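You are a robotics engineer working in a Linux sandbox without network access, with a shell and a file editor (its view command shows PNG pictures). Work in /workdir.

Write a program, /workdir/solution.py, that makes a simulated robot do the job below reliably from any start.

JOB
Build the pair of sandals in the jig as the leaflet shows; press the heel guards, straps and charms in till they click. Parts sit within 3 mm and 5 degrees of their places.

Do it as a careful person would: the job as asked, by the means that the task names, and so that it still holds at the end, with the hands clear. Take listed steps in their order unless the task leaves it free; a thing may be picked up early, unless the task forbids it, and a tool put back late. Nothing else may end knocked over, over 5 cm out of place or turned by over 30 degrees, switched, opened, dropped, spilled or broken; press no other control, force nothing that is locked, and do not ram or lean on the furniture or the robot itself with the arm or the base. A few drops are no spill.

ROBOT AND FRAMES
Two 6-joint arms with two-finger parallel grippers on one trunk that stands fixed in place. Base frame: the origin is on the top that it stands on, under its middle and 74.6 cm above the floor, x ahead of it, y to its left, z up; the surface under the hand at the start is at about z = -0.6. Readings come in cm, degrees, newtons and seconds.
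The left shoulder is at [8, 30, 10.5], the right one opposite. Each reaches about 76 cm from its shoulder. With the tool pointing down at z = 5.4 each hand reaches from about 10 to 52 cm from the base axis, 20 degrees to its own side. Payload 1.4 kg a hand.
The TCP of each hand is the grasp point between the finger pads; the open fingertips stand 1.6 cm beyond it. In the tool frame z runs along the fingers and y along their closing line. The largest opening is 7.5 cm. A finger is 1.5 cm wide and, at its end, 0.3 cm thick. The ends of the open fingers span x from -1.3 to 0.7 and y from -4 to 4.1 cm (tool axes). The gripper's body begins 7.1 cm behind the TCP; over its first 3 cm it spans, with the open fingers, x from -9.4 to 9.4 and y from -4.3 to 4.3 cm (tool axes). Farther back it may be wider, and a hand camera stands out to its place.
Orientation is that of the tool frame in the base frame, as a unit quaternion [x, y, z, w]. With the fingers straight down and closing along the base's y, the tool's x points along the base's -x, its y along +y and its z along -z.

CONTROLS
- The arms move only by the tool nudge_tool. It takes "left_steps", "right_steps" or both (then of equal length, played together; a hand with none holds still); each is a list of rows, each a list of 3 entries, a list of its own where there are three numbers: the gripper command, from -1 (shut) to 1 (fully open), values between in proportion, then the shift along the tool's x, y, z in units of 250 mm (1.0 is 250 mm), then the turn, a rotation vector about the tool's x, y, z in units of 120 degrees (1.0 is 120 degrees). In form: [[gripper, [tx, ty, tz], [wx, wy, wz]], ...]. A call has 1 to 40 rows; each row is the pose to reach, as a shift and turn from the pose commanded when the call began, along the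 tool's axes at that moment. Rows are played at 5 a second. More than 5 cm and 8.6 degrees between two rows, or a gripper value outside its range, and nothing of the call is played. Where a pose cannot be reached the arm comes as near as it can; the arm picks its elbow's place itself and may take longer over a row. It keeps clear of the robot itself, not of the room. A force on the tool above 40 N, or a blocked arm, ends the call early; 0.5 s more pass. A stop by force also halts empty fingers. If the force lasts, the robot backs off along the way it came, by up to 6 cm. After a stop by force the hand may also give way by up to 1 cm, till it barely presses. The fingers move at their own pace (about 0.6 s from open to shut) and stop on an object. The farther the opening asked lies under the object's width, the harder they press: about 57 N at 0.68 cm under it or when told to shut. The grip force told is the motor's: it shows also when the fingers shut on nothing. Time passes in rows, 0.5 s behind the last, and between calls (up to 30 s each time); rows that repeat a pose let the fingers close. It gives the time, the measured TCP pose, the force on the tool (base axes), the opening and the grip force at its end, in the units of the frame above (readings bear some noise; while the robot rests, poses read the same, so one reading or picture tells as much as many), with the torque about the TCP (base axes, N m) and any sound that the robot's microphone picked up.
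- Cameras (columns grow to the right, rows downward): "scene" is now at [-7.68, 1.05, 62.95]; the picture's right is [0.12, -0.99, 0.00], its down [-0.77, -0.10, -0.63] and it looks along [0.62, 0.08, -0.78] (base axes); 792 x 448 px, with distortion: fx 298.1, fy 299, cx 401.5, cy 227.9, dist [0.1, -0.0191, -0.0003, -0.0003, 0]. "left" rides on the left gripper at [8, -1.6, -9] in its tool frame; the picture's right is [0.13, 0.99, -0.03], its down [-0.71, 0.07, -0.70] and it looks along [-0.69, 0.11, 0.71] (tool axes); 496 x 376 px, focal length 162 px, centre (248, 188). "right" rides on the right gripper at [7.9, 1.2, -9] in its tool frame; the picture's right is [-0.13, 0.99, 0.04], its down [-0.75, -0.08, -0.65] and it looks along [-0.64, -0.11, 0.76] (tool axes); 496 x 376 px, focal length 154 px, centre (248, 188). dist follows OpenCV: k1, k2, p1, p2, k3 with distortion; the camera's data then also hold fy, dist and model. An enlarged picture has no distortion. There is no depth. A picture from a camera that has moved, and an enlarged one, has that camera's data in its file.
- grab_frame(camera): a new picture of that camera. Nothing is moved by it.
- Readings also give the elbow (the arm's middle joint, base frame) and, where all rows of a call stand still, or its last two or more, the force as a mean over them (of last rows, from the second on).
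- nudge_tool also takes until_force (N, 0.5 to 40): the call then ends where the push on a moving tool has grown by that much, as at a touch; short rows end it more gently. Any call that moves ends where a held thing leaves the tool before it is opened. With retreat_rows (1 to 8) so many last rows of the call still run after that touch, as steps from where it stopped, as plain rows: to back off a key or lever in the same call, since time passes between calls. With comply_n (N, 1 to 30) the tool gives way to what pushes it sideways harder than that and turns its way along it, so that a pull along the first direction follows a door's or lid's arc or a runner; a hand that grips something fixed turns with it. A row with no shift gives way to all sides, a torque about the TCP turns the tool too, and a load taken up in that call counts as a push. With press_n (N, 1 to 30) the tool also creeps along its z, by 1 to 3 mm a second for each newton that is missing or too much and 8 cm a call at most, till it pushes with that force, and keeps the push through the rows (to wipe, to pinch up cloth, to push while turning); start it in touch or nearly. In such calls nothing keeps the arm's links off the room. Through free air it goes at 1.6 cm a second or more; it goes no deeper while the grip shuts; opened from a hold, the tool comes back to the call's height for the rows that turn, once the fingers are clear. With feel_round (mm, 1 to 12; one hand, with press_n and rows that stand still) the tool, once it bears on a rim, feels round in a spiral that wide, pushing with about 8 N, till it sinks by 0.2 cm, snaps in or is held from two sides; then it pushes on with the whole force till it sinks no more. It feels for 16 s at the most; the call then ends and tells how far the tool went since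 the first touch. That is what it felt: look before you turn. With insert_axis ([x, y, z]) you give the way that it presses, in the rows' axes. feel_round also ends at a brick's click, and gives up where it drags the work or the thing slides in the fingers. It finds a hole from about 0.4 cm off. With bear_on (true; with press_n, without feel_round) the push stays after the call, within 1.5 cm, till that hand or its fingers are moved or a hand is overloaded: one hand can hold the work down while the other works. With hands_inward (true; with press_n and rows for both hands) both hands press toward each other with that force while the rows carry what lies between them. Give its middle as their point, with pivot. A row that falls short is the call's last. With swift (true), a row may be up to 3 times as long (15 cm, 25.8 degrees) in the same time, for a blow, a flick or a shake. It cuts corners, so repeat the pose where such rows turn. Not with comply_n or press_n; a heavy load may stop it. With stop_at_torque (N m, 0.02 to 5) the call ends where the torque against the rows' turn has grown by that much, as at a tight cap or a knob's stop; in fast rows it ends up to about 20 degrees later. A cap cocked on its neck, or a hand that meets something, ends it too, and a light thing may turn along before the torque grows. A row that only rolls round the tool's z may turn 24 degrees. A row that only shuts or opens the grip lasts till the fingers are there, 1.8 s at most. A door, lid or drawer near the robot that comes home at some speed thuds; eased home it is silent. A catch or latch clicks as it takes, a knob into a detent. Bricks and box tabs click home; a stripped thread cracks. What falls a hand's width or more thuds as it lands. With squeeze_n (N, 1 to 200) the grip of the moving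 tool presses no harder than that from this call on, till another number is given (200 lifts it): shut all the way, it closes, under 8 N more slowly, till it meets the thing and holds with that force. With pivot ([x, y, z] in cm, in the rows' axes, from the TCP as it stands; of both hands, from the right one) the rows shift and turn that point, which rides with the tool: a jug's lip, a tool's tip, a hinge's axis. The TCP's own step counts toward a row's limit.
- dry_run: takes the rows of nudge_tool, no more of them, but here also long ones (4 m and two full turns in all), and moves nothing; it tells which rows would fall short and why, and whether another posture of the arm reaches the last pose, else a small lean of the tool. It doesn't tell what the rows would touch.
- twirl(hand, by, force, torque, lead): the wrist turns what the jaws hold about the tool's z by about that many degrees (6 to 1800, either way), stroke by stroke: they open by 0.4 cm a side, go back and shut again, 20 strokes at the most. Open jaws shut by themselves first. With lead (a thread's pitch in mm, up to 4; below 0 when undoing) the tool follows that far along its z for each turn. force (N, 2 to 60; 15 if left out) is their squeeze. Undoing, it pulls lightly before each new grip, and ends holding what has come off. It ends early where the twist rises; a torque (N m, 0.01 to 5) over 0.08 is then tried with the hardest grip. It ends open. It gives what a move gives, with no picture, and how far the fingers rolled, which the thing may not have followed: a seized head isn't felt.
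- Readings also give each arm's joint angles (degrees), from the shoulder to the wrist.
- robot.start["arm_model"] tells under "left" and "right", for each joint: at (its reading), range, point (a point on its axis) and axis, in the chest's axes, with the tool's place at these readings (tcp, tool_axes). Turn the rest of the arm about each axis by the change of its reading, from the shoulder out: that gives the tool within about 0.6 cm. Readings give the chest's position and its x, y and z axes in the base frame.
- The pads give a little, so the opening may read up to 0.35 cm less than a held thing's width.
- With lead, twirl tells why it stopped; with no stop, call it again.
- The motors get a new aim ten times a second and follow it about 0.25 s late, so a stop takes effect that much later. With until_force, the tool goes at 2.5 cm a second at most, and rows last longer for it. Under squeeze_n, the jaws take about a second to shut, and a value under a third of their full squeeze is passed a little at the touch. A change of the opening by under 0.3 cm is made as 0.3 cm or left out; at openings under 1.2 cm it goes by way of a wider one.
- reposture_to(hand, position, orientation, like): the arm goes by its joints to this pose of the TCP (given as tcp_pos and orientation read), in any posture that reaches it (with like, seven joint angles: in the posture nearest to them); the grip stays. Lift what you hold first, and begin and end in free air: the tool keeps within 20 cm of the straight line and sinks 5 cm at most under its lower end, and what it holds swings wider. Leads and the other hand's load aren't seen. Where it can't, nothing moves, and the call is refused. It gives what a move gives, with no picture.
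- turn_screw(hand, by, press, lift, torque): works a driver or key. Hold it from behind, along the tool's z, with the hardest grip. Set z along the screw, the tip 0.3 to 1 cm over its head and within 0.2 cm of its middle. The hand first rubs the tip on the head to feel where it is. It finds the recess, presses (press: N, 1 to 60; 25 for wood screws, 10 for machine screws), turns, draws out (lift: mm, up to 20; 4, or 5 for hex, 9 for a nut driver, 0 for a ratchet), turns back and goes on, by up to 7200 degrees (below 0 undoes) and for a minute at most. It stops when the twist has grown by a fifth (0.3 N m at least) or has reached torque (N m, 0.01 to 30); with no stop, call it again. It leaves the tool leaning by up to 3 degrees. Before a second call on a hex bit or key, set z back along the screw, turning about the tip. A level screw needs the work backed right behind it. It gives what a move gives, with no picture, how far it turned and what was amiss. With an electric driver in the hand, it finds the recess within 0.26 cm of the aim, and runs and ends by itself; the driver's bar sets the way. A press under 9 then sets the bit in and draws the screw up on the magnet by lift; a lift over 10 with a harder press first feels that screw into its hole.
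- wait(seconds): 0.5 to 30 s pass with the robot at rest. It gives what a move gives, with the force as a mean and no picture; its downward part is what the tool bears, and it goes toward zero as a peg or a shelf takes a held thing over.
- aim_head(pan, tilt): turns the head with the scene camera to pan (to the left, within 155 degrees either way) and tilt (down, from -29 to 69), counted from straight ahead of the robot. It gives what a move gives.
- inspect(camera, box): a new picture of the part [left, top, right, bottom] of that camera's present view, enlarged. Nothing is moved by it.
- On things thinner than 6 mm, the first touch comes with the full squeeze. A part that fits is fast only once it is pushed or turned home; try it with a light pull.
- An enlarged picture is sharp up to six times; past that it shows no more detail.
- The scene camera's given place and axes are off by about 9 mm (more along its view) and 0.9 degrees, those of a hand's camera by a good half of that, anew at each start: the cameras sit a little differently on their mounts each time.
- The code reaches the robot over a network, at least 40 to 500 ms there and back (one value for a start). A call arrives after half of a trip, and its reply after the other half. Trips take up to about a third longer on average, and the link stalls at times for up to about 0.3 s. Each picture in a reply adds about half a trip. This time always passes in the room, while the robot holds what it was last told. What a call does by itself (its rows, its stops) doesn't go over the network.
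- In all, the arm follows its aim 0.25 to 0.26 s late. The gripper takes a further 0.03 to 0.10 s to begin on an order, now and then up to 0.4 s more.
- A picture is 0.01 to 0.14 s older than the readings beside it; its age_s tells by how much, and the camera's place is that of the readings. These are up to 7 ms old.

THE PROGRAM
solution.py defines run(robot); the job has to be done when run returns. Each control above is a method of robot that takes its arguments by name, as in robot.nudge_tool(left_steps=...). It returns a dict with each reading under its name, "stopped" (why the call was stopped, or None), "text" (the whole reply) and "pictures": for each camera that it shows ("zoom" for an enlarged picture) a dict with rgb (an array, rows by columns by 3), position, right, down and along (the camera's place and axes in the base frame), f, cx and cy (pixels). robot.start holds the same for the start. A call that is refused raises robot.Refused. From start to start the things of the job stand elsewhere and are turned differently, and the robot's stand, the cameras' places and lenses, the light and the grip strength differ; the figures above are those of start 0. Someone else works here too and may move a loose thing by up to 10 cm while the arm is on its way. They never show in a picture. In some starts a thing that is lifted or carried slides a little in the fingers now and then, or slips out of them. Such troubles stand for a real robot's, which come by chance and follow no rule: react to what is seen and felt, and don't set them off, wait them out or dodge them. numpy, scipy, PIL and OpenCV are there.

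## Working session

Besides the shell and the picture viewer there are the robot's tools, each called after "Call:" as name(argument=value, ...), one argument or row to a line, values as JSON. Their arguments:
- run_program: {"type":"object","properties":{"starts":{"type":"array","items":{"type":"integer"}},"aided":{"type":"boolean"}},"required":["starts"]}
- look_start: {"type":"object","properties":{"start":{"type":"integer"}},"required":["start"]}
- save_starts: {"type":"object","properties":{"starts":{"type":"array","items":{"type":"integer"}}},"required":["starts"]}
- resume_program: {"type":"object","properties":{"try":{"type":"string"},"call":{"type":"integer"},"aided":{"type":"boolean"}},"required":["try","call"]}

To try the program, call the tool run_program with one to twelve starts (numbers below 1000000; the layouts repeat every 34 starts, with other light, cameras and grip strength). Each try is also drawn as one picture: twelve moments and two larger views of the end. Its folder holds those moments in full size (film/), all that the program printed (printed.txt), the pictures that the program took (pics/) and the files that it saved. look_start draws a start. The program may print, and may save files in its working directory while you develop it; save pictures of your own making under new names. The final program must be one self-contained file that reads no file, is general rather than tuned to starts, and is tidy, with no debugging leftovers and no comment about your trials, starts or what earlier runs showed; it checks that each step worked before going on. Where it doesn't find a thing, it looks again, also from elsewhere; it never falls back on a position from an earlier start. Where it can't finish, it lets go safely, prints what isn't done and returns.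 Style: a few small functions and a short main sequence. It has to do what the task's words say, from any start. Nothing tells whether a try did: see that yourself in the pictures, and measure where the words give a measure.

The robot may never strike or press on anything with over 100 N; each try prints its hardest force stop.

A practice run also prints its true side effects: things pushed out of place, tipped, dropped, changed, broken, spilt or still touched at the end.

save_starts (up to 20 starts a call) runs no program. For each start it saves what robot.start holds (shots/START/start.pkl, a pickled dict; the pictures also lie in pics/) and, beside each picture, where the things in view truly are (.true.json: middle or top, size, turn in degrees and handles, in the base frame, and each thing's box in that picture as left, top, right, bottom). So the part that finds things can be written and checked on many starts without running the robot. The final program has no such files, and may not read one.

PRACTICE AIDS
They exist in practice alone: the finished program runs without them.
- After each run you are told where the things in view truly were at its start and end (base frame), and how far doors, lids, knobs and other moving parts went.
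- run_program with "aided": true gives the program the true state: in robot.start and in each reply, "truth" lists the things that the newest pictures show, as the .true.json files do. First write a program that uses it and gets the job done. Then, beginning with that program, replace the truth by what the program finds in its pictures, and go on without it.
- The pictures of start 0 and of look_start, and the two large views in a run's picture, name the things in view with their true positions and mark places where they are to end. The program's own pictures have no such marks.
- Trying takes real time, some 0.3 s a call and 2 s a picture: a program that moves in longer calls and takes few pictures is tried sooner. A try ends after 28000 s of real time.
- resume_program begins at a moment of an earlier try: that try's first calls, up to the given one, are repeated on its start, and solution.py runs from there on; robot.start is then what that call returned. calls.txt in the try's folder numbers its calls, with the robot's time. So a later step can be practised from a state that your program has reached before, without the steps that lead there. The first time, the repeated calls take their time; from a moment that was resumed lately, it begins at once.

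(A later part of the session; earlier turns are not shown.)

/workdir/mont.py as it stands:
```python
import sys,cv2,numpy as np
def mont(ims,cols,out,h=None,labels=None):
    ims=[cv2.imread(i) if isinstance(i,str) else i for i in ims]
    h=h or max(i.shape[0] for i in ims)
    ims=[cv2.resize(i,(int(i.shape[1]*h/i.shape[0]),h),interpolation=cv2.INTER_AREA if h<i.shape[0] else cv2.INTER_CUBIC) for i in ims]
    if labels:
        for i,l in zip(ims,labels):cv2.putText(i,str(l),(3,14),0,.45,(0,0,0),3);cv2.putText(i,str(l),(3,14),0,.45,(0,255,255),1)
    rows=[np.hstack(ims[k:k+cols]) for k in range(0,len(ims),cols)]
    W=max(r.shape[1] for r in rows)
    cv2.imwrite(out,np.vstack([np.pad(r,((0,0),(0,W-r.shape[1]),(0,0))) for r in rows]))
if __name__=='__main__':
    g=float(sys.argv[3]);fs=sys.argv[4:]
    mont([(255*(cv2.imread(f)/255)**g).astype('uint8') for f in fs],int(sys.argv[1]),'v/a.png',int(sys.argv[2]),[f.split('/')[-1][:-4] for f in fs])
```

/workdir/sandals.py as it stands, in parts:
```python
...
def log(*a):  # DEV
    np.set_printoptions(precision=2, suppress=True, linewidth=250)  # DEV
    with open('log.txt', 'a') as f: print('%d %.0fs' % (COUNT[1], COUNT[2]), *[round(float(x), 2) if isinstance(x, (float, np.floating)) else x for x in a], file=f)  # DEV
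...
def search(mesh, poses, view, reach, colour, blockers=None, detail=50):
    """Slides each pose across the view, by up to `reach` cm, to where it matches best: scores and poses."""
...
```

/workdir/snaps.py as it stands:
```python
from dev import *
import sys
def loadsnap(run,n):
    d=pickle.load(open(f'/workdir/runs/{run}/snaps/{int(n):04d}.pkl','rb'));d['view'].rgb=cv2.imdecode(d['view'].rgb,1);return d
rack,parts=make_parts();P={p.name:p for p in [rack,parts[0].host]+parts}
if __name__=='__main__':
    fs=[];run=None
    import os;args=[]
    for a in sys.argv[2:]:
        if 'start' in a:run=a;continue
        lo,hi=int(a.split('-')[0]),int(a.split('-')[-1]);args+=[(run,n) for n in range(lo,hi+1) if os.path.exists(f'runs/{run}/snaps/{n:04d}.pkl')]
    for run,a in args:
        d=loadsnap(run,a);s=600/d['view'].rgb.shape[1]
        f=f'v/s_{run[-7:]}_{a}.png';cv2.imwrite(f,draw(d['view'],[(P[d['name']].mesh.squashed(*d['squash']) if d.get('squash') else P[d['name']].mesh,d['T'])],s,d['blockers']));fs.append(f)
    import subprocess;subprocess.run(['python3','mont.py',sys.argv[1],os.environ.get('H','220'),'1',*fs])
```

View /workdir/runs/071_start603/film.png

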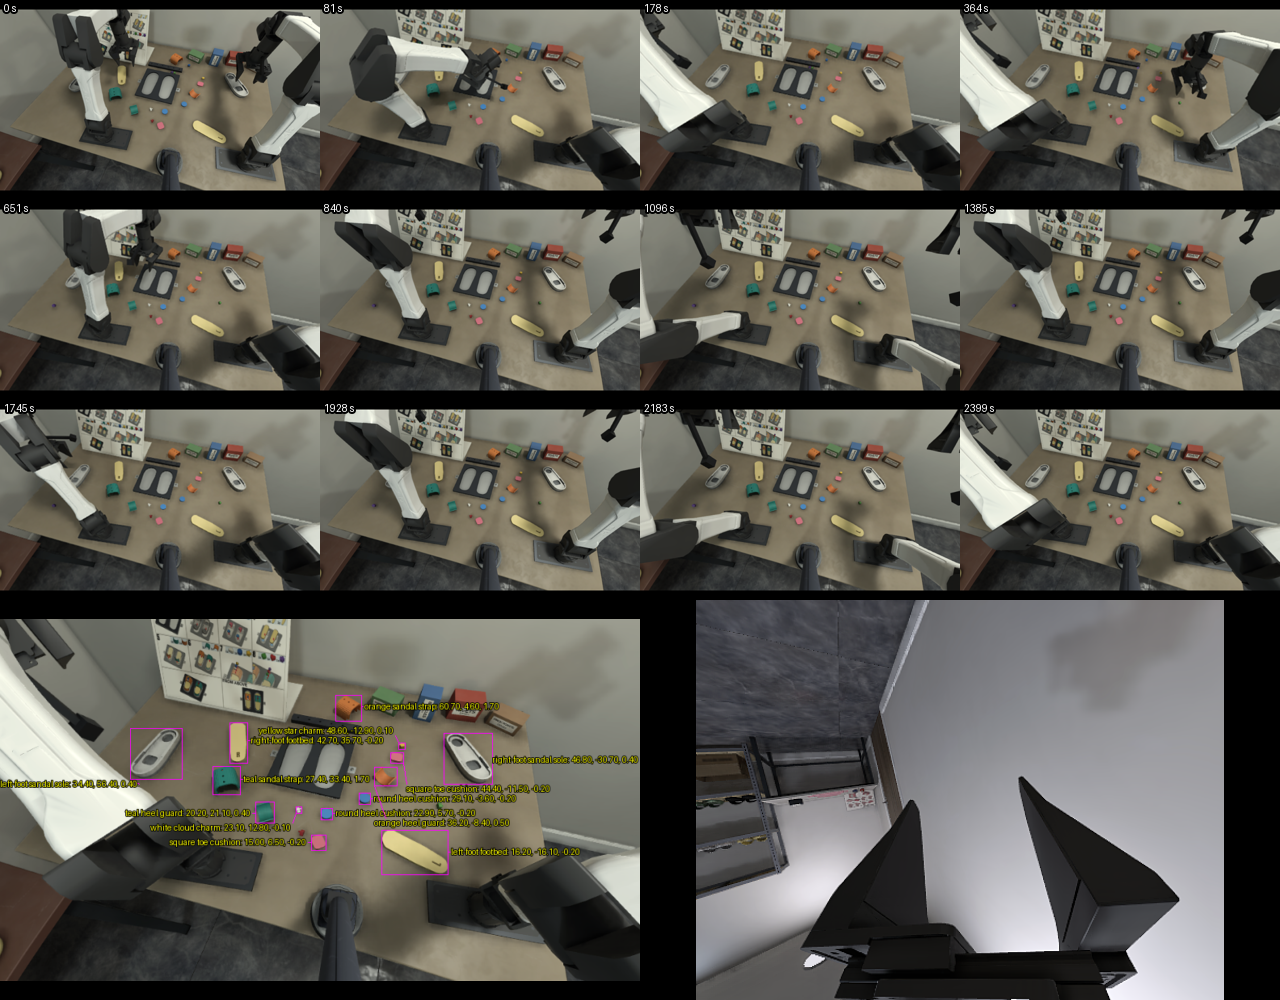

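```bash
cd /workdir && ls runs/071_start603/pics | awk -F_ '$1>218&&$1<240' | tr '\n' ' '; awk '$1>=220&&$1<=232' runs/071_start603/log.txt | cut -c1-220; cat src/4_*.py
```

```text
222_zoom.json 222_zoom.png 232_zoom.json 232_zoom.png 237_zoom.json 237_zoom.png 220 472s  gripped blue ball charm width 1.44 of 1.56 force 46.6 [-0.11 -0.09 -0.03 -0.02 -0.03  0.14]
222 474s   refit blue ball charm 0.88 [ 0.07 -0.09  0.07 -0.33 -2.46  1.67]
222 474s  put blue ball charm None 3.12 lean 2.0 grasp off [ 0.06  0.02  0.19 -0.63 -0.49  2.65]
225 486s   travelled True 0.74
226 486s   refit blue ball charm 0.93 [ 0.03  0.02  0.   -0.98 -0.65 -0.65]
231 497s  recognise blue ball charm -> blue ball charm -0.0 [-0.62 -1.98  0.23 -4.71 -1.95  2.59] tilt 5.1 low 0.22 


# ------------------------------------------------------------------ the arms

LINKS = [('z', (0, 0, 0)), ('y', (2, 0, 0)), ('y', (0, 0, 26.4)), ('y', (-6, 0, 24.5)), ('x', (0, 0, 7.4)),
         ('z', (0, 0, 0))]
TOOL = pose((4.4, 0, 16.63))
LIMITS = np.array([(-145, 145), (-88, 118), (24, 175), (-88, 88), (-88, 88), (-118, 118)])
FRICTION = np.array([.25, .7, -.55, .55, .55, .4])  # how far each joint trails its command, signed for dithering
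STIFFNESS = np.array([2.44, 2.44, 2.44, .305, .305, .305])  # N cm per square degree
WIDEST, TIP = 7.5, 1.6
LEAST_GAP = .2  # how near a hand is planned to come to where the robot would stop it, to keep clear of itself
# A finger's cross-sections: z, back and front x, inner and outer y
FINGER = np.array([(TIP, -.5, .65, .005, .2), (-1.1, -3, .65, .08, .68), (-3, -5, .65, .2, 1.5),
                   (-5.1, -9.5, .65, .28, 2.55)])


def chain(q):
    """Frames of the six joints and of the tool, in the arm's own frame."""
    frames = [np.eye(4)]
    for j, (axis, offset) in enumerate(LINKS):
        frames.append(frames[-1] @ pose(offset) @ turn(axis, q[..., j]))
    return np.stack(frames[1:] + [frames[-1] @ TOOL], -3)


def forward(q):
    return chain(q)[..., -1, :, :]


def inverse(T):
    """Joint angles for tool poses in the arm's own frame; NaN where out of reach."""
    wrist = (T @ inv(TOOL))[..., :3, 3]
    q1 = np.arctan2(wrist[..., 1], wrist[..., 0])
    R = turn('z', -np.degrees(q1)) @ T
    pitch = (np.arctan2(R[..., 0, 2], R[..., 2, 2]) + np.pi / 4) % (2 * np.pi) - np.pi / 4
    x, z = norm(wrist[..., :2], axis=-1) - 2 - 7.4 * np.sin(pitch), wrist[..., 2] - 7.4 * np.cos(pitch)
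    upper, fore = 26.4, np.hypot(6, 24.5)
    cos = (x * x + z * z - upper ** 2 - fore ** 2) / (2 * upper * fore)
    bend = np.arccos(np.where(abs(cos) < 1, cos, np.nan))
    q2 = np.arctan2(x, z) - np.arctan2(fore * np.sin(bend), upper + fore * np.cos(bend))
    q3 = bend + np.arctan2(6, 24.5)
    q5, q6 = -np.arcsin(np.clip(R[..., 1, 2], -1, 1)), np.arctan2(R[..., 1, 0], R[..., 1, 1])
    return np.degrees(np.stack([q1, q2, q3, pitch - q2 - q3, q5, q6], -1))


def leeway(q):
    """Degrees to the nearest joint limit; those of a nearly straight elbow add little reach and count less."""
    return np.nan_to_num(np.minimum((q - LIMITS[:, 0]) / (1, 1, 3, 1, 1, 1), LIMITS[:, 1] - q).min(-1), nan=-99)


def jacobian(q):
    """How the tool shifts and turns with each joint."""
    places = forward(q + np.r_[np.zeros((1, 6)), .01 * np.eye(6)])
    return gap(places[0], places[1:]).T / .01


def gravity_loads(q):
    """Rough moments of the arm's weight about its joints."""
    frames = chain(q)
    places = frames[..., :6, :3, 3]
    axes = np.stack([frames[..., j, :3, 'xyz'.index(a)] for j, (a, _) in enumerate(LINKS)], -2)
    masses = np.array([0, .6, 1.1, .75, .65, .8])
    centres = np.concatenate([places[..., :5, :], move(frames[..., 5, :, :], [(0, 0, 8.8)])], -2)
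    borne = np.triu(np.ones((6, 6))) * masses
    levers = borne @ centres - borne.sum(1, keepdims=True) * places
    return (np.cross(levers, (0, 0, -.1)) * axes).sum(-1)


def finger_rings(width, side):
    return [np.array([(x, side * (y + width / 2), z)
                      for x, y in ((back, inner), (front, inner), (front, outer), (back, outer))])
            for z, back, front, inner, outer in FINGER]


def finger_triangles(width):
    return np.vstack([loft(*finger_rings(width, side)) for side in (-1, 1)])


def finger_points(width):
    """Points on both fingers, for one opening or many."""
    points = []
    for z in TIP - np.array([0, .25, .5, .8, 1.2, 1.8, 2.7, 3.6, 4.6, 5.7, 6.8]):
        back, front, inner, outer = (np.interp(-z, -FINGER[:, 0], column) for column in FINGER.T[1:])
        points += itertools.product(np.linspace(back, front, 5), (-outer, -inner, inner, outer), [z])
    return points + np.sign(points) * (0, .5, 0) * np.asarray(width)[..., None, None]


SHUT_TIPS, FINGER_ROOTS = finger_points(0)[:20], finger_points(0)[:, 2] < -2.5


class Arm:
    """One arm: what its motors read (`read`), where its joints truly are (`q`), and its moves."""

    # Calibration terms: base pose, camera mount, joint offsets, and the joints' sag and play under load
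    USUAL = np.array([[0] * 6, [0] * 6, [0] * 6, [.02, .04, .02, .2, .22, .2], [.14, .33, .15, .1, .11, .14]])
    SPREAD = np.array([[1.5, 1.5, 1.5, 1, 1.5, 2], [.45, .45, .8, .5, .5, .5], [1e-3, 1, 1.5, 2, 2, 2],
                       [.01, .02, .06, .15, .15, .1], [.05, .12, .05, .08, .05, .05]])

    def __init__(self, robot, side, stand):
        self.robot, self.side, self.stand, self.other = robot, side, stand, None
        self.mounting = pose((6, 30 if side == 'left' else -30, 10.5))
        self.picture = robot.start['pictures'][side]
        self.given_base = stand @ self.mounting
        self.given_mount = inv(self.tool_reading(robot.start)) @ inv(self.mounting) @ camera_pose(self.picture)
        self.sightings, self.touches, self.bias = [], [], np.zeros(6)
        self.opening, self.white = WIDEST, np.full(3, 150.)
        self.load = self.grasp = self.span = self.handled = None
        self.barred, self.least_gap = [], LEAST_GAP
        self.use(self.USUAL)
        self.take_readings(robot.start)
        self.synchronise()
        self.home = self.q

    def use(self, terms):
        self.terms, self.base = terms, nudged(self.given_base, terms[0])
        self.mount = self.given_mount @ nudged(np.eye(4), terms[1])

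    def errors(self, read, drive=0.):
        loads = gravity_loads(read) - np.degrees(STIFFNESS) / 100 * drive
        return self.terms[2] + self.terms[3] * loads + self.terms[4] * np.tanh(loads / (.27, .2, .35, .08, .14, .18))

    def tool_reading(self, reply):
        R = Rotation.from_quat(reply[self.side + '_orientation']).as_matrix()
        return inv(self.mounting) @ pose(reply[self.side + '_tcp_pos'], R)

    def take_readings(self, reply):
        """Blends the joint readings with the tool's finer position reading."""
        a, sign = reply[self.side + '_joint angles'], -1 if self.side == 'left' else 1
        read = np.array([sign * a[0], a[1], a[3], a[4], sign * (a[5] - 90), sign * a[6]])
        slopes, miss = jacobian(read), gap(forward(read), self.tool_reading(reply))
        trust = slopes.T / np.array([.015, .015, .015, .08, .08, .08]) ** 2
        self.read = read + np.linalg.solve(np.eye(6) / .04 ** 2 + trust @ slopes, trust @ miss)
        self.reply, self.width = reply, reply[self.side + '_grip_width']

    def synchronise(self):
        """Commands the present pose outright, so that the next rows start from a known command."""
        self.command = self.read
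        for back in (0, .5, 2):
            target = self.read.clip(LIMITS[:, 0] + back, LIMITS[:, 1] - back) - (0, 0, back, 0, 0, 0)
            T = self.mounting @ forward(target)
            try:
                self.take_readings(self.robot.reposture_to(
                    hand=self.side, position=T[:3, 3].tolist(), like=self.reply[self.side + '_joint angles'],
                    orientation=Rotation.from_matrix(T[:3, :3]).as_quat().tolist()))
            except self.robot.Refused:
                continue
            self.command = target
            return

    @property
    def q(self):
        return self.read + self.errors(self.read, self.command - self.read)

    @property
    def tool(self):
        return self.place(self.q)

    def place(self, q):
        return self.base @ forward(q)

    def joints(self, T):
        return inverse(inv(self.base) @ T)

    def leeway(self, q):
        return leeway(q - self.terms[2])

    def calibrate(self):
        """Fits the arm's errors to all sightings and touches of the jig."""
        read, drive, seen = (np.array(column) for column in zip(*self.sightings))

        def misses(x):
            self.use(x.reshape(5, 6) * self.SPREAD + self.USUAL)
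            placed = self.place(read + self.errors(read, drive)) @ self.mount @ seen
            felt = [move(self.place(at + self.errors(at, push)), finger_points(0))[:, 2].min() - JIG_TOP
                    for at, push in self.touches]
            return np.r_[(gap(np.eye(4), placed) / [.05, .05, .05, .12, .12, .12]).ravel(), np.array(felt) / .015, x]
        best = least_squares(misses, ((self.terms - self.USUAL) / self.SPREAD).ravel(), loss='soft_l1',
                             f_scale=2.5, max_nfev=20)
        misses(best.x)
        return best.fun[:6 * len(read)].reshape(-1, 6)  # DEV

    def rows(self, commands):
        steps = inv(forward(self.command)) @ forward(commands)
        return {self.side + '_steps': [[self.opening / 3.75 - 1, (s[:3, 3] / 25).tolist(), (w / 120).tolist()]
                                       for s, w in zip(steps, angles(steps))]}

    def play(self, commands, **options):
        for first in range(0, len(commands), 24):
            part = np.array(commands[first:first + 24])
            try:
                self.take_readings(self.robot.nudge_tool(**self.rows(part), **options))
            except self.robot.Refused as refusal:
                self.synchronise()
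                raise Trouble(refusal)
            self.command = part[-1]
            for sound in re.findall('snap|click|pop', self.reply['text']) if self.handled else []:
                self.handled.clicked = sound != 'pop'
            if self.reply['stopped'] or 'short' in self.reply['text']:
                why = self.reply['stopped'] or 'the arm fell short'
                log('STOP', self.reply['stopped'], self.reply['text'][:0], self.read, part[-1])  # DEV
                if not self.reply['stopped']:
                    self.barred.append(self.command + self.errors(self.command))
                for arm in self, self.other:  # a stop resets the commands of both
                    arm.take_readings(self.reply)
                    arm.synchronise()
                if 'squeeze_n' not in options:
                    raise Trouble(why)

    def commands(self, path):
        return path - self.errors(path - self.terms[2]) + self.bias

    def shake(self, path, strengths, extra=0., **options):
        """Follows the tool poses while all joints shake, by so many times their friction, and then stands still."""
        q = self.joints(path)
        if self.leeway(q).min() < 0:
            raise Trouble('the %s arm cannot reach there' % self.side)
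        commands = self.commands(q) + extra
        shakes = np.outer(strengths * (-1) ** np.arange(len(path)), FRICTION)
        self.play(np.vstack([commands + shakes, commands[-1:]]), **options)

    def glide(self, goal, settle=0, stride=.8, extra=0.):
        """Moves the tool straight to the goal; a fading shake of `settle` rows more takes out the joints' friction."""
        start = self.tool
        step = gap(start, goal)
        count = int(max(norm(step[:3]), norm(step[3:]) / 3) / stride) + 2
        shares = np.r_[np.linspace(0, 1, count + 1)[1:], np.ones(settle)]
        path = np.array([nudged(start, share * step) for share in shares])
        self.shake(path, np.r_[np.full(count, 2.5), np.linspace(2.8, 1, settle)], extra)

    def settle(self, goal, tolerance, points=((0, 0, TIP),)):
        """Glides to the goal till these points of the tool miss it by less than the tolerance. Returns the miss."""
        for tried in range(4):
            if tried == 2 and (abs(self.joints(goal) - self.q) > .4 + abs(FRICTION)).any():
                self.synchronise()
            self.glide(goal, 10)
            self.bias = (self.bias + .25 * (self.joints(goal) - self.q).clip(-.4, .4)).clip(-.35, .35)
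            miss = norm((move(self.tool, points) - move(goal, points)) * (1, 1, .6), axis=1).max()
            log('  settle', miss, gap(goal, self.tool))  # DEV
            if miss < tolerance:
                break
        return miss

    def rise(self, height):
        """Goes straight up, as far as the arm can."""
        goals = pose(np.outer(np.linspace(height, .2, 8), (0, 0, 1))) @ self.tool
        self.glide(goals[np.argmax(self.leeway(self.joints(goals)) > 1)], 1, .5)

    def give(self, T, point):
        """How far the joints give for each newton with which a point that rides with the tool presses down."""
        force, lever = -self.base[2, :3], self.base[:3, :3].T @ (point - T[:3, 3])
        return jacobian(self.joints(T)).T @ np.r_[force, np.radians(np.cross(lever, force))] / STIFFNESS

    def stir(self, T, point, reach, twist, force=3):
        """Presses lightly with the point while the tool circles round the pose and turns to and fro."""
        phase = np.linspace(0, 1, 22)
        size, way = abs(np.sin(np.pi * phase)) ** .5, np.exp(4j * np.pi * phase)
        steps = np.c_[reach * way.real, reach * way.imag, np.zeros((22, 3)), twist * np.sin(6 * np.pi * phase)]
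        path = np.array([nudged(T, step) for step in steps * size[:, None]])
        self.shake(path, np.full(22, 2.8), force * self.give(T, point))

    def push(self, T, point, forces):
        """Presses straight down with the point, with these forces one after the other."""
        self.shake(np.array([T] * len(forces)), np.full(len(forces), 2.), np.outer(forces, self.give(T, point)))

    def touch_down(self, T, level):
        """Lowers the fingers from the pose till they touch a surface near this level. Returns the surface's height."""
        T = lift(level - .2 - move(T, finger_points(self.width))[:, 2].min()) @ T
        self.glide(T, 2, .4)
        self.push(T, move(T, (0, 0, TIP)), np.array([1, 2, 3, 3, 3, 3]))
        return move(self.tool, finger_points(self.width))[:, 2].min()

    def grip(self, opening, squeeze=200):
        self.opening = np.clip(opening, 0, WIDEST)
        self.play([self.command] * 3, squeeze_n=squeeze)

    def pinch(self, squeeze):
        """Shuts the fingers with this force, till a soft thing gives way no more."""
        for _ in range(4):
            before = self.width
            self.grip(0, squeeze)
            if squeeze > 8 or before - self.width < .06:
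                break

    def view(self, point, size):
        """An enlarged picture of the ball of this size around the point."""
        camera = self.tool @ self.mount
        reply = self.robot.inspect(camera=self.side, box=zoom_box(View(self.picture, camera), point, size, 31))
        LAST[:] = reply, self  # DEV
        return View(reply['pictures']['zoom'], camera, self.white)
```

```bash
cd /workdir && cat > t123.py <<'E'
import glob,re,sys,numpy as np
from collections import defaultdict
rows=[]
for f in sorted(glob.glob('runs/0[67]*_start*/log.txt')):
    L=open(f).read().split('\n')
    for i,l in enumerate(L):
        m=re.match(r'(\d+) \d+s\s+aside (\w+ \w+) charm (\w+) \S+ None \[\s*(\S+)\s+(\S+)\s*\] tilt (\S+) (\S+) tool (\S+) (\S+)',l)
        if not m: continue
        name=m[2]; put=None;res=None;felt=None
        for k in range(i+1,min(i+60,len(L))):
            if 'felt' in L[k] and put is None: felt=L[k].split()[3]
            if 'TROUBLE' in L[k] and put is None: break
            if ' put '+name in L[k]: put=k
            if put and 'TROUBLE' in L[k]:
                res='T '+L[k][-40:];break
            r=re.search(r'recognise %s charm -> .* charm (\S+) \[([^\]]*)\] tilt (\S+)'%name,L[k])
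            if put and r and float(r[1])>.49:
                g=np.array(r[2].split(),float);res=(np.hypot(*g[:2]),float(r[3]));break
        if put: rows.append((f[5:17],m[1],name,float(m[6]),float(m[7]),float(m[9]),felt,res))
d=defaultdict(list)
for r in rows: d[r[2],round(r[4]/45)*45].append(r)
for k in sorted(d):
    ok=[r[-1] for r in d[k] if isinstance(r[-1],tuple)]
    bad=[r for r in d[k] if not isinstance(r[-1],tuple)]
    print(k,len(d[k]),'bad',len(bad),'dist q',np.round(np.quantile([o[0] for o in ok],[.5,.9,1]),2) if ok else '', 'kept',sum(abs(o[1]-k[1])<20 for o in ok))
for r in rows:
    if not isinstance(r[-1],tuple) and 'not where' in str(r[-1]): print(r[:-1])
E
python3 t123.py
```

```text
('blue ball', 0) 40 bad 20 dist q [0.17 0.3  0.63] kept 19
('blue ball', 90) 4 bad 0 dist q [0.28 0.79 1.  ] kept 3
('blue ball', 180) 5 bad 0 dist q [0.12 0.24 0.3 ] kept 5
('green diamond', 0) 23 bad 10 dist q [0.24 0.5  0.7 ] kept 10
('green diamond', 45) 28 bad 6 dist q [0.22 0.51 0.59] kept 18
('green diamond', 90) 6 bad 2 dist q [0.12 0.19 0.22] kept 4
('green diamond', 180) 1 bad 1 dist q  kept 0
('purple flower', 0) 30 bad 14 dist q [0.18 0.31 0.53] kept 15
('purple flower', 45) 14 bad 5 dist q [0.28 0.49 0.55] kept 9
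('purple flower', 90) 5 bad 1 dist q [0.22 0.29 0.32] kept 4
('purple flower', 180) 1 bad 1 dist q  kept 0
('red heart', 0) 3 bad 0 dist q [0.5  0.64 0.68] kept 0
('red heart', 45) 86 bad 11 dist q [0.21 0.5  0.85] kept 56
('red heart', 90) 20 bad 7 dist q [0.2  0.85 0.96] kept 12
('white cloud', 0) 9 bad 0 dist q [0.15 0.37 0.56] kept 8
('white cloud', 45) 9 bad 2 dist q [0.21 0.33 0.34] kept 6
('white cloud', 90) 93 bad 13 dist q [0.15 0.27 0.99] kept 80
('yellow star', 0) 35 bad 19 dist q [0.15 0.3  0.33] kept 16
('yellow star', 45) 7 bad 1 dist q [0.19 0.51 0.64] kept 5
('yellow star', 90) 1 bad 0 dist q [0.1 0.1 0.1] kept 1
('060_start429', '218', 'purple flower', 180.0, 179.82, 41.97, '-0.26')
('062_start506', '264', 'white cloud', 90.0, 90.0, 30.0, '-0.06')
('062_start506', '287', 'yellow star', 0.0, 0.0, 36.0, 'inf')
('071_start603', '207', 'blue ball', 0.0, 0.0, 42.0, '-0.34')
('071_start606', '148', 'blue ball', 0.0, 0.0, 24.0, '-0.15')
```

```bash
cd /workdir && W=170 ./L 071_start606 "SLANT\|travelled\|refit\|look_over\|options" | awk '$1>150&&$1<470' | head -30; cat src/7_*.py
```

```text
156 felt -.15 
163 gripped blue ball width 1.43 of 1.56 force 45.5 [-.11 .13 .02 .18 .05 .09]
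165 put blue ball None .99 lean .0 grasp off [.22 .02 .37 .05 -.02 -.31]
175 rec blue ball -.0 [-1.09 1.45 1.32 3.29 -8.7 -.55] tilt 9.3 low 1.3 
178 rec blue ball -.0 [.87 1.8 .36 -16.27 43.27 -64.89] tilt 43.64 low .42 
181 rec blue ball -.0 [.67 -2.28 .51 -8.98 -102.43 -91.95] tilt 88.18 low .33 
181 TROUBLE blue ball the blue ball is not where it was seen
321 TROUBLE blue ball the blue ball is not in sight
431 TEXT heard: thud
458 rec blue ball .92 [-.14 .18 -.07 -.91 -.32 -.05] tilt 42.36 low -.28 
458 == orange guard real 704 cpu 51
462 rec orange guard .91 [-3.64 -.68 3.59 34.67 175.68 5.56] tilt 90.09 low -.03 
462 aside orange guard left 17.68 None [-53.48 -5.54] tilt 89.91 90.0 tool 35.42 28.35 pad [-1.3 2.61] w 3.56 4.66
466 felt inf 
469 TEXT stopped in row 3 (left hand): the held thing left the tool; the commanded pose is now the measured one
469 STOP stopped in row 3 (left hand): the held thing left the tool; the commanded pose is now the measured one [-30.45 49. 61.29 30.79 -16. -24.3] [-30.55 48.98 61.27 30


# ------------------------------------------------------------------ getting to know the work place

def pocket_white(view, jig=np.eye(4)):
    """The colour of the pockets' light grey floors."""
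    spots = ring([(x * side, y) for side in (-1, 1) for x in (4, 5, 6) for y in range(-5, 6)], POCKET_FLOOR)
    pixels = view.project(move(jig, spots))
    x, y = pixels[view.shows(pixels)].round().astype(int).T
    colours = view.rgb[y, x].astype(float)
    return np.median(colours[colours.min(1) >= np.median(colours.min(1))], 0)


def sight_jig(view):
    """Where the jig seems to be, for a camera whose pose may be a few centimetres and degrees off."""
    chart = Chart((-18, -18), (18, 18), .25)
    fits = match_outlines(view, chart, .7, [PLATE, *POCKETS], np.arange(-12, 13, 2))
    guess = peaks(chart, .7 - JIG_TOP, *fits, 1, 1)[0][1]
    best = guess, 0
    for shake in range(12):
        start = nudged(guess, RANDOM.normal(0, (.4, .4, .8, 3, 3, 1)) * (shake > 0))
        best = max(best, fit(JIG, guess, [view], (5, 5, 5, 9, 9, 9), scales=(6, 4, 3, 2, 1, 1), start=start),
                   key=lambda f: f[1])
        if best[1] > .65:
            break
    return best


def calibrate(arm, room):
    """Shows the jig to the hand's camera from all round, and fits the arm's errors to that."""
    middle, visited, whites = np.array([0, 0, JIG_TOP]), [], []
    spots = [middle + (x, y, 0) for x, y in ((0, 0), (-4, -4), (4, -4), (4, 4), (-4, 4))]
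    for _ in range(18):
        q, cost = (np.concatenate(column) for column in zip(*(viewpoints(arm, spot, 30, room) for spot in spots)))
        novelty = np.min([norm((q - v) * (2, 1, 1, 1, 1, .5), axis=1) for v in visited], 0) if visited else 0
        visited.append(q[np.argmax(novelty - 8 * cost)])
        try:
            travel(arm, visited[-1], room)
        except Trouble:
            continue
        view = arm.view(middle, 26)
        T, score = fit(JIG, np.eye(4), [view], (1, 1, 1, 3, 3, 3), scales=(4, 3, 2, 1, 1))
        if score < .65:
            T, score = sight_jig(view)
        log('jig', arm.side, score, gap(np.eye(4), T))  # DEV
        if score > .55:
            arm.sightings.append((arm.read, arm.command - arm.read, inv(view.T) @ T))
            arm.calibrate()
            whites.append(pocket_white(view, T))
            arm.white = np.median(whites, 0)
        if len(arm.sightings) >= 10:
            log('calibrated', arm.side, arm.calibrate().std(0), arm.white)  # DEV
            return
    raise Trouble('the %s camera does not make out the jig' % arm.side)


def scene_tiles(robot, whole):
    """Enlarged pictures that together cover the table within the arms' reach."""
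    pixels = whole.project(Chart((-12, -76), (76, 76), 2).points().reshape(-1, 3))
    pixels = pixels[whole.shows(pixels)]
    width, height = whole.size // 4
    for top in np.arange(pixels[:, 1].min(), pixels[:, 1].max(), height - 8).clip(0, whole.size[1] - height):
        row = pixels[abs(pixels[:, 1] - top - height / 2) < height / 2, 0]
        for left in np.linspace(row.min(), row.max() - width, int(np.ceil((np.ptp(row) - 10) / (width - 10)))).clip(0):
            reply = robot.inspect(camera='scene', box=[int(left), int(top), int(left + width), int(top + height)])
            yield reply['pictures']['zoom']


def scene_view(robot):
    picture = robot.grab_frame(camera='scene')['pictures']['scene']
    return View(picture, camera_pose(picture))


def find_stand(robot):
    """The robot's pose in the jig's frame, roughly."""
    for pan in (0, 20, -20):
        robot.aim_head(pan=pan, tilt=60)
        T, score = find_jig(scene_view(robot))
        if score > .45:
            robot.aim_head(pan=float(.5 * np.degrees(np.arctan2(T[1, 3], T[0, 3]))), tilt=60)
            return inv(T)
    raise Trouble('the jig is not in sight')


def overview(robot, stand, earlier=None):
    """A sharp picture of the whole table. Its camera is placed by the jig, or as in an earlier one."""
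    picture = stitch(list(scene_tiles(robot, scene_view(robot))))
    if earlier:
        return View(picture, *earlier)
    view = View(picture, stand @ camera_pose(picture))
    T, _ = fit(JIG, np.eye(4), [view.cropped((0, 0, 0), 34)], (1.5, 1.5, 1.5, 1, 1, 3), scales=(5, 3, 2, 1, 1))
    view.T = inv(T) @ view.T
    view.white = pocket_white(view)
    log('overview', _, gap(np.eye(4), T), view.white)  # DEV
    return view


def robot_silhouette(view, arms):
    """Mask of what the robot itself covers in the view."""
    ball, stand = box((-3.2,) * 3, (3.2,) * 3, 10), arms[0].stand
    pieces = [move(stand, np.vstack([ring(circle(5.5), 0), ring(circle(2.5, 8, (-8, 0)), 35)]))]
    for arm in arms:
        joints = np.vstack([move(arm.base, (0, 0, -7)), bones(arm, arm.q)[[0, 3, 4, 7, 8, 9]]])
        pieces += [np.vstack([a + ball, b + ball]) for a, b in zip(joints, joints[1:])]
        pieces += [move(arm.tool, np.vstack([BODY_CORNERS, finger_points(WIDEST)])),
                   move(arm.base, ring(BASE_PLATE, -10))]
    return np.any([silhouette(view, piece) for piece in pieces], 0)


def feel_height(arm, room):
    """Touches the jig with the shut fingers, to learn how far they stand from the camera."""
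    spots = ring([(0, y) for y in range(-8, 9, 2)], JIG_TOP)
    spots = spots[Room.chart.lookup(room.wide, spots) <= JIG_TOP + .01]
    grasps = make_grasps([((0, 0, 0), 0, 0, 0), ((0, 0, 0), 90, 0, 0)], np.arange(-15., 16, 5), [(.07, 0, 0)], (0,))
    costs = workable(arm, lift(.6) @ pose(spots), grasps, np.zeros((len(spots), len(grasps.pose))), room, 1)
    if np.isfinite(costs).any():
        i, k = np.unravel_index(costs.argmin(), costs.shape)
        T, arm.opening = pose(spots[i]) @ grasps.pose[k], 0
        travel(arm, arm.joints(lift(1.5) @ T), room)
        arm.touch_down(T, JIG_TOP)
        log('touch', arm.side, move(arm.tool, finger_points(0))[:, 2].min() - JIG_TOP, arm.terms[1, :3])  # DEV
        arm.touches.append((arm.read, arm.command - arm.read))
        arm.calibrate()
        arm.rise(2)


def hover(part, T, heights):
    """How far a part at T would float over what lies under it; below 0 if it would be sunk in that."""
    points = move(T, part.mesh.points)
    drops = points[:, 2].min() - Room.chart.lookup(heights, points)
    return drops[abs(drops).argmin()]


class Bench:
    """The two arms, and what is known of the things on the table."""

    def __init__(self, robot):
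        self.robot, self.stand, self.active, self.scene_camera = robot, find_stand(robot), None, None
        self.rack, self.parts = make_parts()
        self.jig, self.ground = self.parts[0].host, bare_table(self.stand)
        self.arms = left, right = Arm(robot, 'left', self.stand), Arm(robot, 'right', self.stand)
        left.other, right.other = right, left
        self.clutter = (4.7 + 1.2 * (Room.chart.points()[..., 1] - 15).clip(0, 18)).astype('f')
        self.unseen = np.ones(PLAN.shape, bool)

    def things(self):
        return [thing for thing in (self.jig, self.rack, *self.parts) if thing.T is not None]

    def loose(self):
        return [part for part in self.parts
                if part.T is not None and not part.placed and all(part is not arm.load for arm in self.arms)]

    def neighbours(self, part, reach):
        distances = {other: part.distance_to([*other.outline, other.middle])
                     for other in self.loose() if other is not part}
        return [other for other in sorted(distances, key=distances.get) if distances[other] < reach]

    def at_rest(self, part, T):
        """The pose, freed of small errors in tilt and height."""
        rests = np.concatenate(part.symmetry[:, :3, :3] @ np.transpose(part.rests), 1).T
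        rests = rests @ (T @ part.facing)[:3, :3].T
        middle, level = pose(move(T, part.mesh.middle)), rests[:, 2].min() < -.995
        if level:
            T = middle @ righted(rests[rests[:, 2].argmin()]) @ inv(middle) @ T
        drop = hover(part, T, self.heights(part))
        return lift(-drop * (drop < .62 * level)) @ T

    def confirm(self, part, T):
        """Takes a part's pose from a close look, and clears its place of what was thought to be an unknown thing."""
        part.T, part.confirmed, part.seen_closely, part.searches, part.hints = T, True, True, [], []
        if not in_its_host(part):
            part.T = self.at_rest(part, T)
        for patch in self.unknown_things():
            self.clutter[patch & Room.chart.lookup(patch, [part.middle[:2], *part.outline]).any()] = 0
        around = norm(Room.chart.points() - part.middle, axis=-1) < part.mesh.size / 2 + 3
        for _ in range(8):
            if Room.chart.lookup(self.clutter, part.outline + .6 * unit(part.outline - part.middle[:2])).any():
                self.clutter[around] = cv2.erode(self.clutter, None)[around]

    def lying_on(self, part):
        return [other for other in self.neighbours(part, 0)
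                if other.middle[2] > part.middle[2] + .3 and other.mesh.size < part.mesh.size]

    def in_the_way(self, part):
        """Loose parts on this one or on the jig, or behind the jig where the sandals would bar the way to them."""
        others = sorted((other for other in self.loose() if other is not part), key=lambda other: other.middle[1])
        behind = [other for other in others
                  if abs(other.middle[0]) < 22 and other.middle[1] > (9 if other.kind == 'charm' else 19)]
        return self.lying_on(part) + [other for other in others if self.jig.distance_to([other.middle]) < -.3] + behind

    def heights(self, without=None):
        heights = self.ground.copy()
        for thing in self.things()[1:]:
            if thing is not without and all(thing is not arm.load for arm in self.arms):
                stamp(heights, thing.mesh, thing.T)
        return heights

    def room(self, without=None):
        return Room(np.maximum(self.heights(without), self.clutter))

    def blockers(self, arm, thing):
        """Triangles of all that may hide the thing from the hand's camera."""
        on_jig = self.jig.distance_to([thing.middle]) < 0
        near = [other for other in self.things()[on_jig:]
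                if other is not thing and min(thing.distance_to(other.outline), other.distance_to(thing.outline)) < 3]
        return np.vstack([move(arm.tool, finger_triangles(arm.width)),
                          *(move(lift(.06) @ other.T, other.mesh.tri) for other in near)])

    def viewpoints(self, point, size, tried=()):
        """Ways to look at a point, unlike those tried, the best first: cost, line of sight, posture and arm."""
        room, options = self.room(), []
        for arm in self.arms:
            q, cost = viewpoints(arm, point, size, room)
            sight = unit((arm.place(q) @ arm.mount)[:, :3, 3] - point)
            cost += norm(point - arm.base[:3, 3]) / 12 + (arm is not self.active)
            cost += sum(5 * (sight @ way) ** 12 for way in tried)
            options += zip(cost, sight, q, itertools.repeat(arm))
        return sorted(options, key=lambda option: option[0])

    def go(self, arm, q, opening=None):
        """Takes an arm, with what it holds, to a posture, once the other arm is out of its way."""
        room = self.room()
        park(arm.other, room)
        self.active, arm.handled = arm, arm.load
        if arm.load:
            samples = arm.load.mesh.points[::len(arm.load.mesh.points) // 80]
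            return travel(arm, q, room, move(inv(arm.grasp), samples))
        low = opening > arm.opening and room.headroom(room.wide, move(arm.tool, finger_points(opening))) < 1
        if low or self_gap(arm, np.array([arm.q, q]), WIDEST).min() < 2:  # open fingers take up more room
            if opening < arm.opening:
                arm.grip(opening)
            travel(arm, q, room)
            return arm.grip(opening)
        arm.opening = opening
        travel(arm, q, room)

    def raise_arms(self, *posture):
        """Parks both arms, first the one that has been at work. An arm that is stopped tries again."""
        for arm in sorted(self.arms, key=lambda arm: arm is not self.active) * 2:
            with contextlib.suppress(Trouble):
                park(arm, self.room(), *posture)

    def survey(self, bow):
        """Looks over the table for all that has no known place. What the arms hide depends on how far they bow."""
        self.raise_arms(0, bow)
        view = overview(self.robot, self.stand, self.scene_camera)
        self.scene_camera = view.T, view.white
        wanted = [thing for thing in (self.rack, *self.parts) if thing.T is None]
        clutter, unseen = find_parts(view, wanted, self.things(), self.ground, robot_silhouette(view, self.arms))
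        clutter = np.where(self.unseen, clutter,
                           (clutter | unseen) & (Room.chart.lookup(self.clutter, PLAN.points()) > 0))
        self.unseen &= unseen
        self.clutter = clutter_heights(clutter, self.unseen)
        snap_plan(self, view)  # DEV
        self.raise_arms()

    def look_over(self, point):
        """Looks round a point on the table with a hand's camera, for all that has no known place."""
        for _, _, q, arm in self.viewpoints(point, 30)[:1]:
            self.go(arm, q, WIDEST)
            view = arm.view(point, 26)
            fingers = [move(arm.tool, np.vstack(finger_rings(WIDEST, side))) for side in (-1, 1)]
            hand = np.any([silhouette(view, finger) for finger in fingers], 0)
            region = (norm(PLAN.points() - point, axis=-1) < 20) & (Room.chart.lookup(self.clutter, PLAN.points()) < 4)
            wanted = [part for part in self.parts if part.T is None]
            find_parts(view, wanted, self.things(), self.ground, hand, .48, region)
            log(' look_over', point, [p.name for p in self.parts if p.T is None]); snap(view, self.jig, self.jig.T)  # DEV

    def unknown_things(self):
        """Masks of the low things on the table that have not been recognised."""
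        labels, count = ndimage.label(self.clutter > 0)
        return [labels == k for k in range(1, count + 1) if self.clutter[labels == k].max() < 4]

    def searches(self, part):
        """Ways to look for a part: where it was last, among unknown things, in hidden places, and everywhere."""
        first = [np.zeros(3), *move(self.stand, [(16, 40, 0), (16, -40, 0)])]
        rest = [*ring(circle(9, 4), 0),
                *move(self.stand, [(x, y, 0) for x in (18, 36, 54, 0) for y in range(-54, 55, 18)])]
        unknown = [Room.chart.points()[patch].mean(0)
                   for patch in self.unknown_things() if (self.ground[patch] > 0).mean() < .3]
        ways = [(self.look_over, part.last_places[-1:]), (part.follow_hint, [.24] * 3),
                (self.look_over, sorted(unknown, key=norm)[:5] + first),
                (self.survey, (-30, 20)), (part.follow_hint, [.24] * 4), (self.look_over, rest),
                (part.follow_hint, [.24] * 4)]
        return [(search, where) for search, wheres in ways for where in wheres]

    def find(self, part):
        """Goes on with the search for a part till there is something that may be it."""
        part.searches = part.searches or self.searches(part)
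        while part.searches:
            search, where = part.searches.pop(0)
            with contextlib.suppress(Trouble):
                search(where)
            if part.T is not None:
                return
        part.wrong_places = []
        raise Trouble('the %s is not in sight' % part.name)

    def prepare(self):
        self.survey(-30)
        for arm in self.arms:
            self.raise_arms()
            calibrate(arm, self.room())
            with contextlib.suppress(Trouble):
                feel_height(arm, self.room())
            self.active, arm.stand = arm, arm.base @ inv(arm.mounting)
        self.stand = (self.arms[0].stand + self.arms[1].stand) / 2
        self.ground = bare_table(self.stand)
        self.survey(20)
```

```bash
cd /workdir && grep -h "thud" runs/071_start603/log.txt | cut -c1-120; grep -n "HANDLING = " -A10 src/*.py | cut -c1-160; awk '$1>=163&&$1<=176' runs/071_start606/log.txt | cut -c1-200; awk '$1>=425&&$1<=459' runs/071_start606/log.txt | grep -v "options" | cut -c1-160 | head -30; H=180 python3 snaps.py 6 071_start606 150-200
```

```text
488 929s    TEXT heard: thud
src/8_grasps.py:7:HANDLING = {'sole': Handling(14, 6, 2.4, 0), 'cushion': Handling(9, 6, 1.8, .5), 'footbed': Handling(10, 6, 1.8, .27),
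src/8_grasps.py-8-            'guard': Handling(6, 34, 3.4, .5), 'strap': Handling(6, 34, 2.4, .4), 'charm': Handling(200, 34, 2.2, 0)}
src/8_grasps.py-9-# Where on the pads a part may sit: x in the tool's frame, distance from the tip, cost
src/8_grasps.py-10-PADS = [(.07, .75, 0), (.07, .42, .2), (.07, .28, .5), (.4, .23, 1), (-.3, .23, 1)]
src/8_grasps.py-11-DEEP_PADS = [(.07, 1.5, 0), (.07, 1.1, .7)]  # a heel guard turns out of a shallow pinch
src/8_grasps.py-12-END_PINCHES = {'footbed': [((0, 5.3, .7), 0, 4.9, 2), ((0, -3.5, .7), 0, 4.55, 2)],
src/8_grasps.py-13-               'strap': [*(((x, 0, 3.3), 90, 5.6, abs(x)) for x in (-2.3, -1.3, 1.3, 2.3)),
src/8_grasps.py-14-                         *(((0, y, 2.6), 0, 5.84, 4) for y in (-1.7, 1.7))]}
src/8_grasps.py-15-Grasps = namedtuple('Grasps', 'pose width opening cost')
src/8_grasps.py-16-Place = namedtuple('Place', 'host T cost short is_seat', defaults=(0, 0, False))
src/8_grasps.py-17-Move = namedtuple('Move', 'cost arm grasp width opening place')
163 337s  gripped blue ball charm width 1.43 of 1.56 force 45.5 [-0.11  0.13  0.02  0.18  0.05  0.09]
165 339s   refit blue ball charm 0.89 [ 0.02  0.09  0.04 -0.19  0.18 -0.1 ]
165 339s  put blue ball charm None 0.99 lean 0.0 grasp off [ 0.22  0.02  0.37  0.05 -0.02 -0.31]
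169 362s   travelled True 0.65
170 362s   refit blue ball charm 0.93 [-0.    0.02 -0.01 -0.01 -0.04  0.02]
174 373s   travelled True 0.15
175 373s  recognise blue ball charm -> blue ball charm -0.0 [-1.09  1.45  1.32  3.29 -8.7  -0.55] tilt 9.3 low 1.3 
426 820s  look_over [67.81  5.12  0.27] ['blue ball charm']
428 823s  look_over [50.21  8.87  0.27] ['blue ball charm']
430 826s  look_over [32.6  12.61  0.28] ['blue ball charm']
431 829s    TEXT heard: thud
432 829s  look_over [15.   16.36  0.28] ['blue ball charm']
436 847s   travelled True 0.61
437 847s  look_over [-2.61 20.11  0.29] ['blue ball charm']
438 853s   travelled True 0.46
439 853s  look_over [-20.21  23.86   0.3 ] ['blue ball charm']
440 857s   travelled True 0.41
441 857s  look_over [-37.82  27.61   0.3 ] ['blue ball charm']
444 863s  look_over [ 56.56 -47.69  -0.39] ['blue ball charm']
446 866s  look_over [ 38.96 -43.94  -0.39] ['blue ball charm']
449 878s  look_over [ 21.35 -40.2   -0.38] ['blue ball charm']
452 884s  look_over [  3.75 -36.45  -0.38] ['blue ball charm']
456 897s  look_over [-13.86 -32.7   -0.37] []
458 901s  recognise blue ball charm -> blue ball charm 0.92 [-0.14  0.18 -0.07 -0.91 -0.32 -0.05] tilt 42.36 low -0.28 
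458 901s == orange heel guard real 704 cpu 51
```

View /workdir/v/a.png

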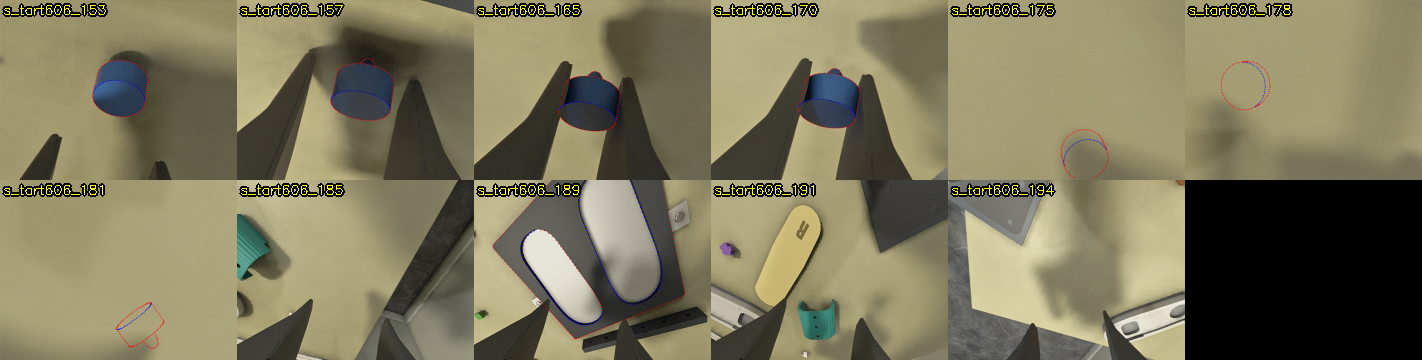

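```bash
cd /workdir && grep "aside blue" runs/071_start606/log.txt | cut -c1-200; ls runs/071_start606/pics | grep png | awk -F_ '$1>165&&$1<440' | tr '\n' ' '; ls runs/071_start606/film;  H=150 python3 snaps.py 8 071_start606 185-432
```

```text
148 294s  aside blue ball charm left 12.15 None [-52.86  -7.76] tilt 0.0 0.0 tool 24.0 24.0 pad [0.11 1.28] w 1.56 2.66
169_zoom.png 176_zoom.png 182_zoom.png 186_zoom.png 195_zoom.png 201_zoom.png 207_zoom.png 210_zoom.png 214_zoom.png 218_zoom.png 223_zoom.png 225_zoom.png 228_zoom.png 231_scene.png 232_zoom.png 233_zoom.png 234_zoom.png 235_zoom.png 236_zoom.png 237_zoom.png 238_zoom.png 239_zoom.png 240_zoom.png 241_zoom.png 242_zoom.png 243_zoom.png 244_zoom.png 245_zoom.png 246_zoom.png 247_zoom.png 248_zoom.png 249_zoom.png 254_scene.png 255_zoom.png 256_zoom.png 257_zoom.png 258_zoom.png 259_zoom.png 260_zoom.png 261_zoom.png 262_zoom.png 263_zoom.png 264_zoom.png 265_zoom.png 266_zoom.png 267_zoom.png 268_zoom.png 269_zoom.png 270_zoom.png 271_zoom.png 272_zoom.png 276_zoom.png 280_zoom.png 282_zoom.png 284_zoom.png 287_zoom.png 289_zoom.png 291_zoom.png 293_zoom.png 297_zoom.png 299_zoom.png 301_zoom.png 304_zoom.png 306_zoom.png 308_zoom.png 310_zoom.png 314_zoom.png 316_zoom.png 319_zoom.png 323_zoom.png 326_zoom.png 328_zoom.png 330_zoom.png 335_zoom.png 338_zoom.png 340_zoom.png 343_zoom.png 345_zoom.png 348_zoom.png 351_zoom.png 356_zoom.png 359_zoom.png 361_zoom.png 366_zoom.png 370_zoom.png 372_zoom.png 375_zoom.png 378_scene.png 379_zoom.png 380_zoom.png 381_zoom.png 382_zoom.png 383_zoom.png 384_zoom.png 385_zoom.png 386_zoom.png 387_zoom.png 388_zoom.png 389_zoom.png 390_zoom.png 391_zoom.png 392_zoom.png 393_zoom.png 394_zoom.png 395_zoom.png 396_zoom.png 401_scene.png 402_zoom.png 403_zoom.png 404_zoom.png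 405_zoom.png 406_zoom.png 407_zoom.png 408_zoom.png 409_zoom.png 410_zoom.png 411_zoom.png 412_zoom.png 413_zoom.png 414_zoom.png 415_zoom.png 416_zoom.png 417_zoom.png 418_zoom.png 419_zoom.png 423_zoom.png 426_zoom.png 428_zoom.png 430_zoom.png 434_zoom.png 436_zoom.png 438_zoom.png 00_0s.png
01_91s.png
02_164s.png
03_312s.png
04_476s.png
05_793s.png
06_979s.png
07_1349s.png
08_1660s.png
09_2269s.png
10_2649s.png
11_3080s.png
```

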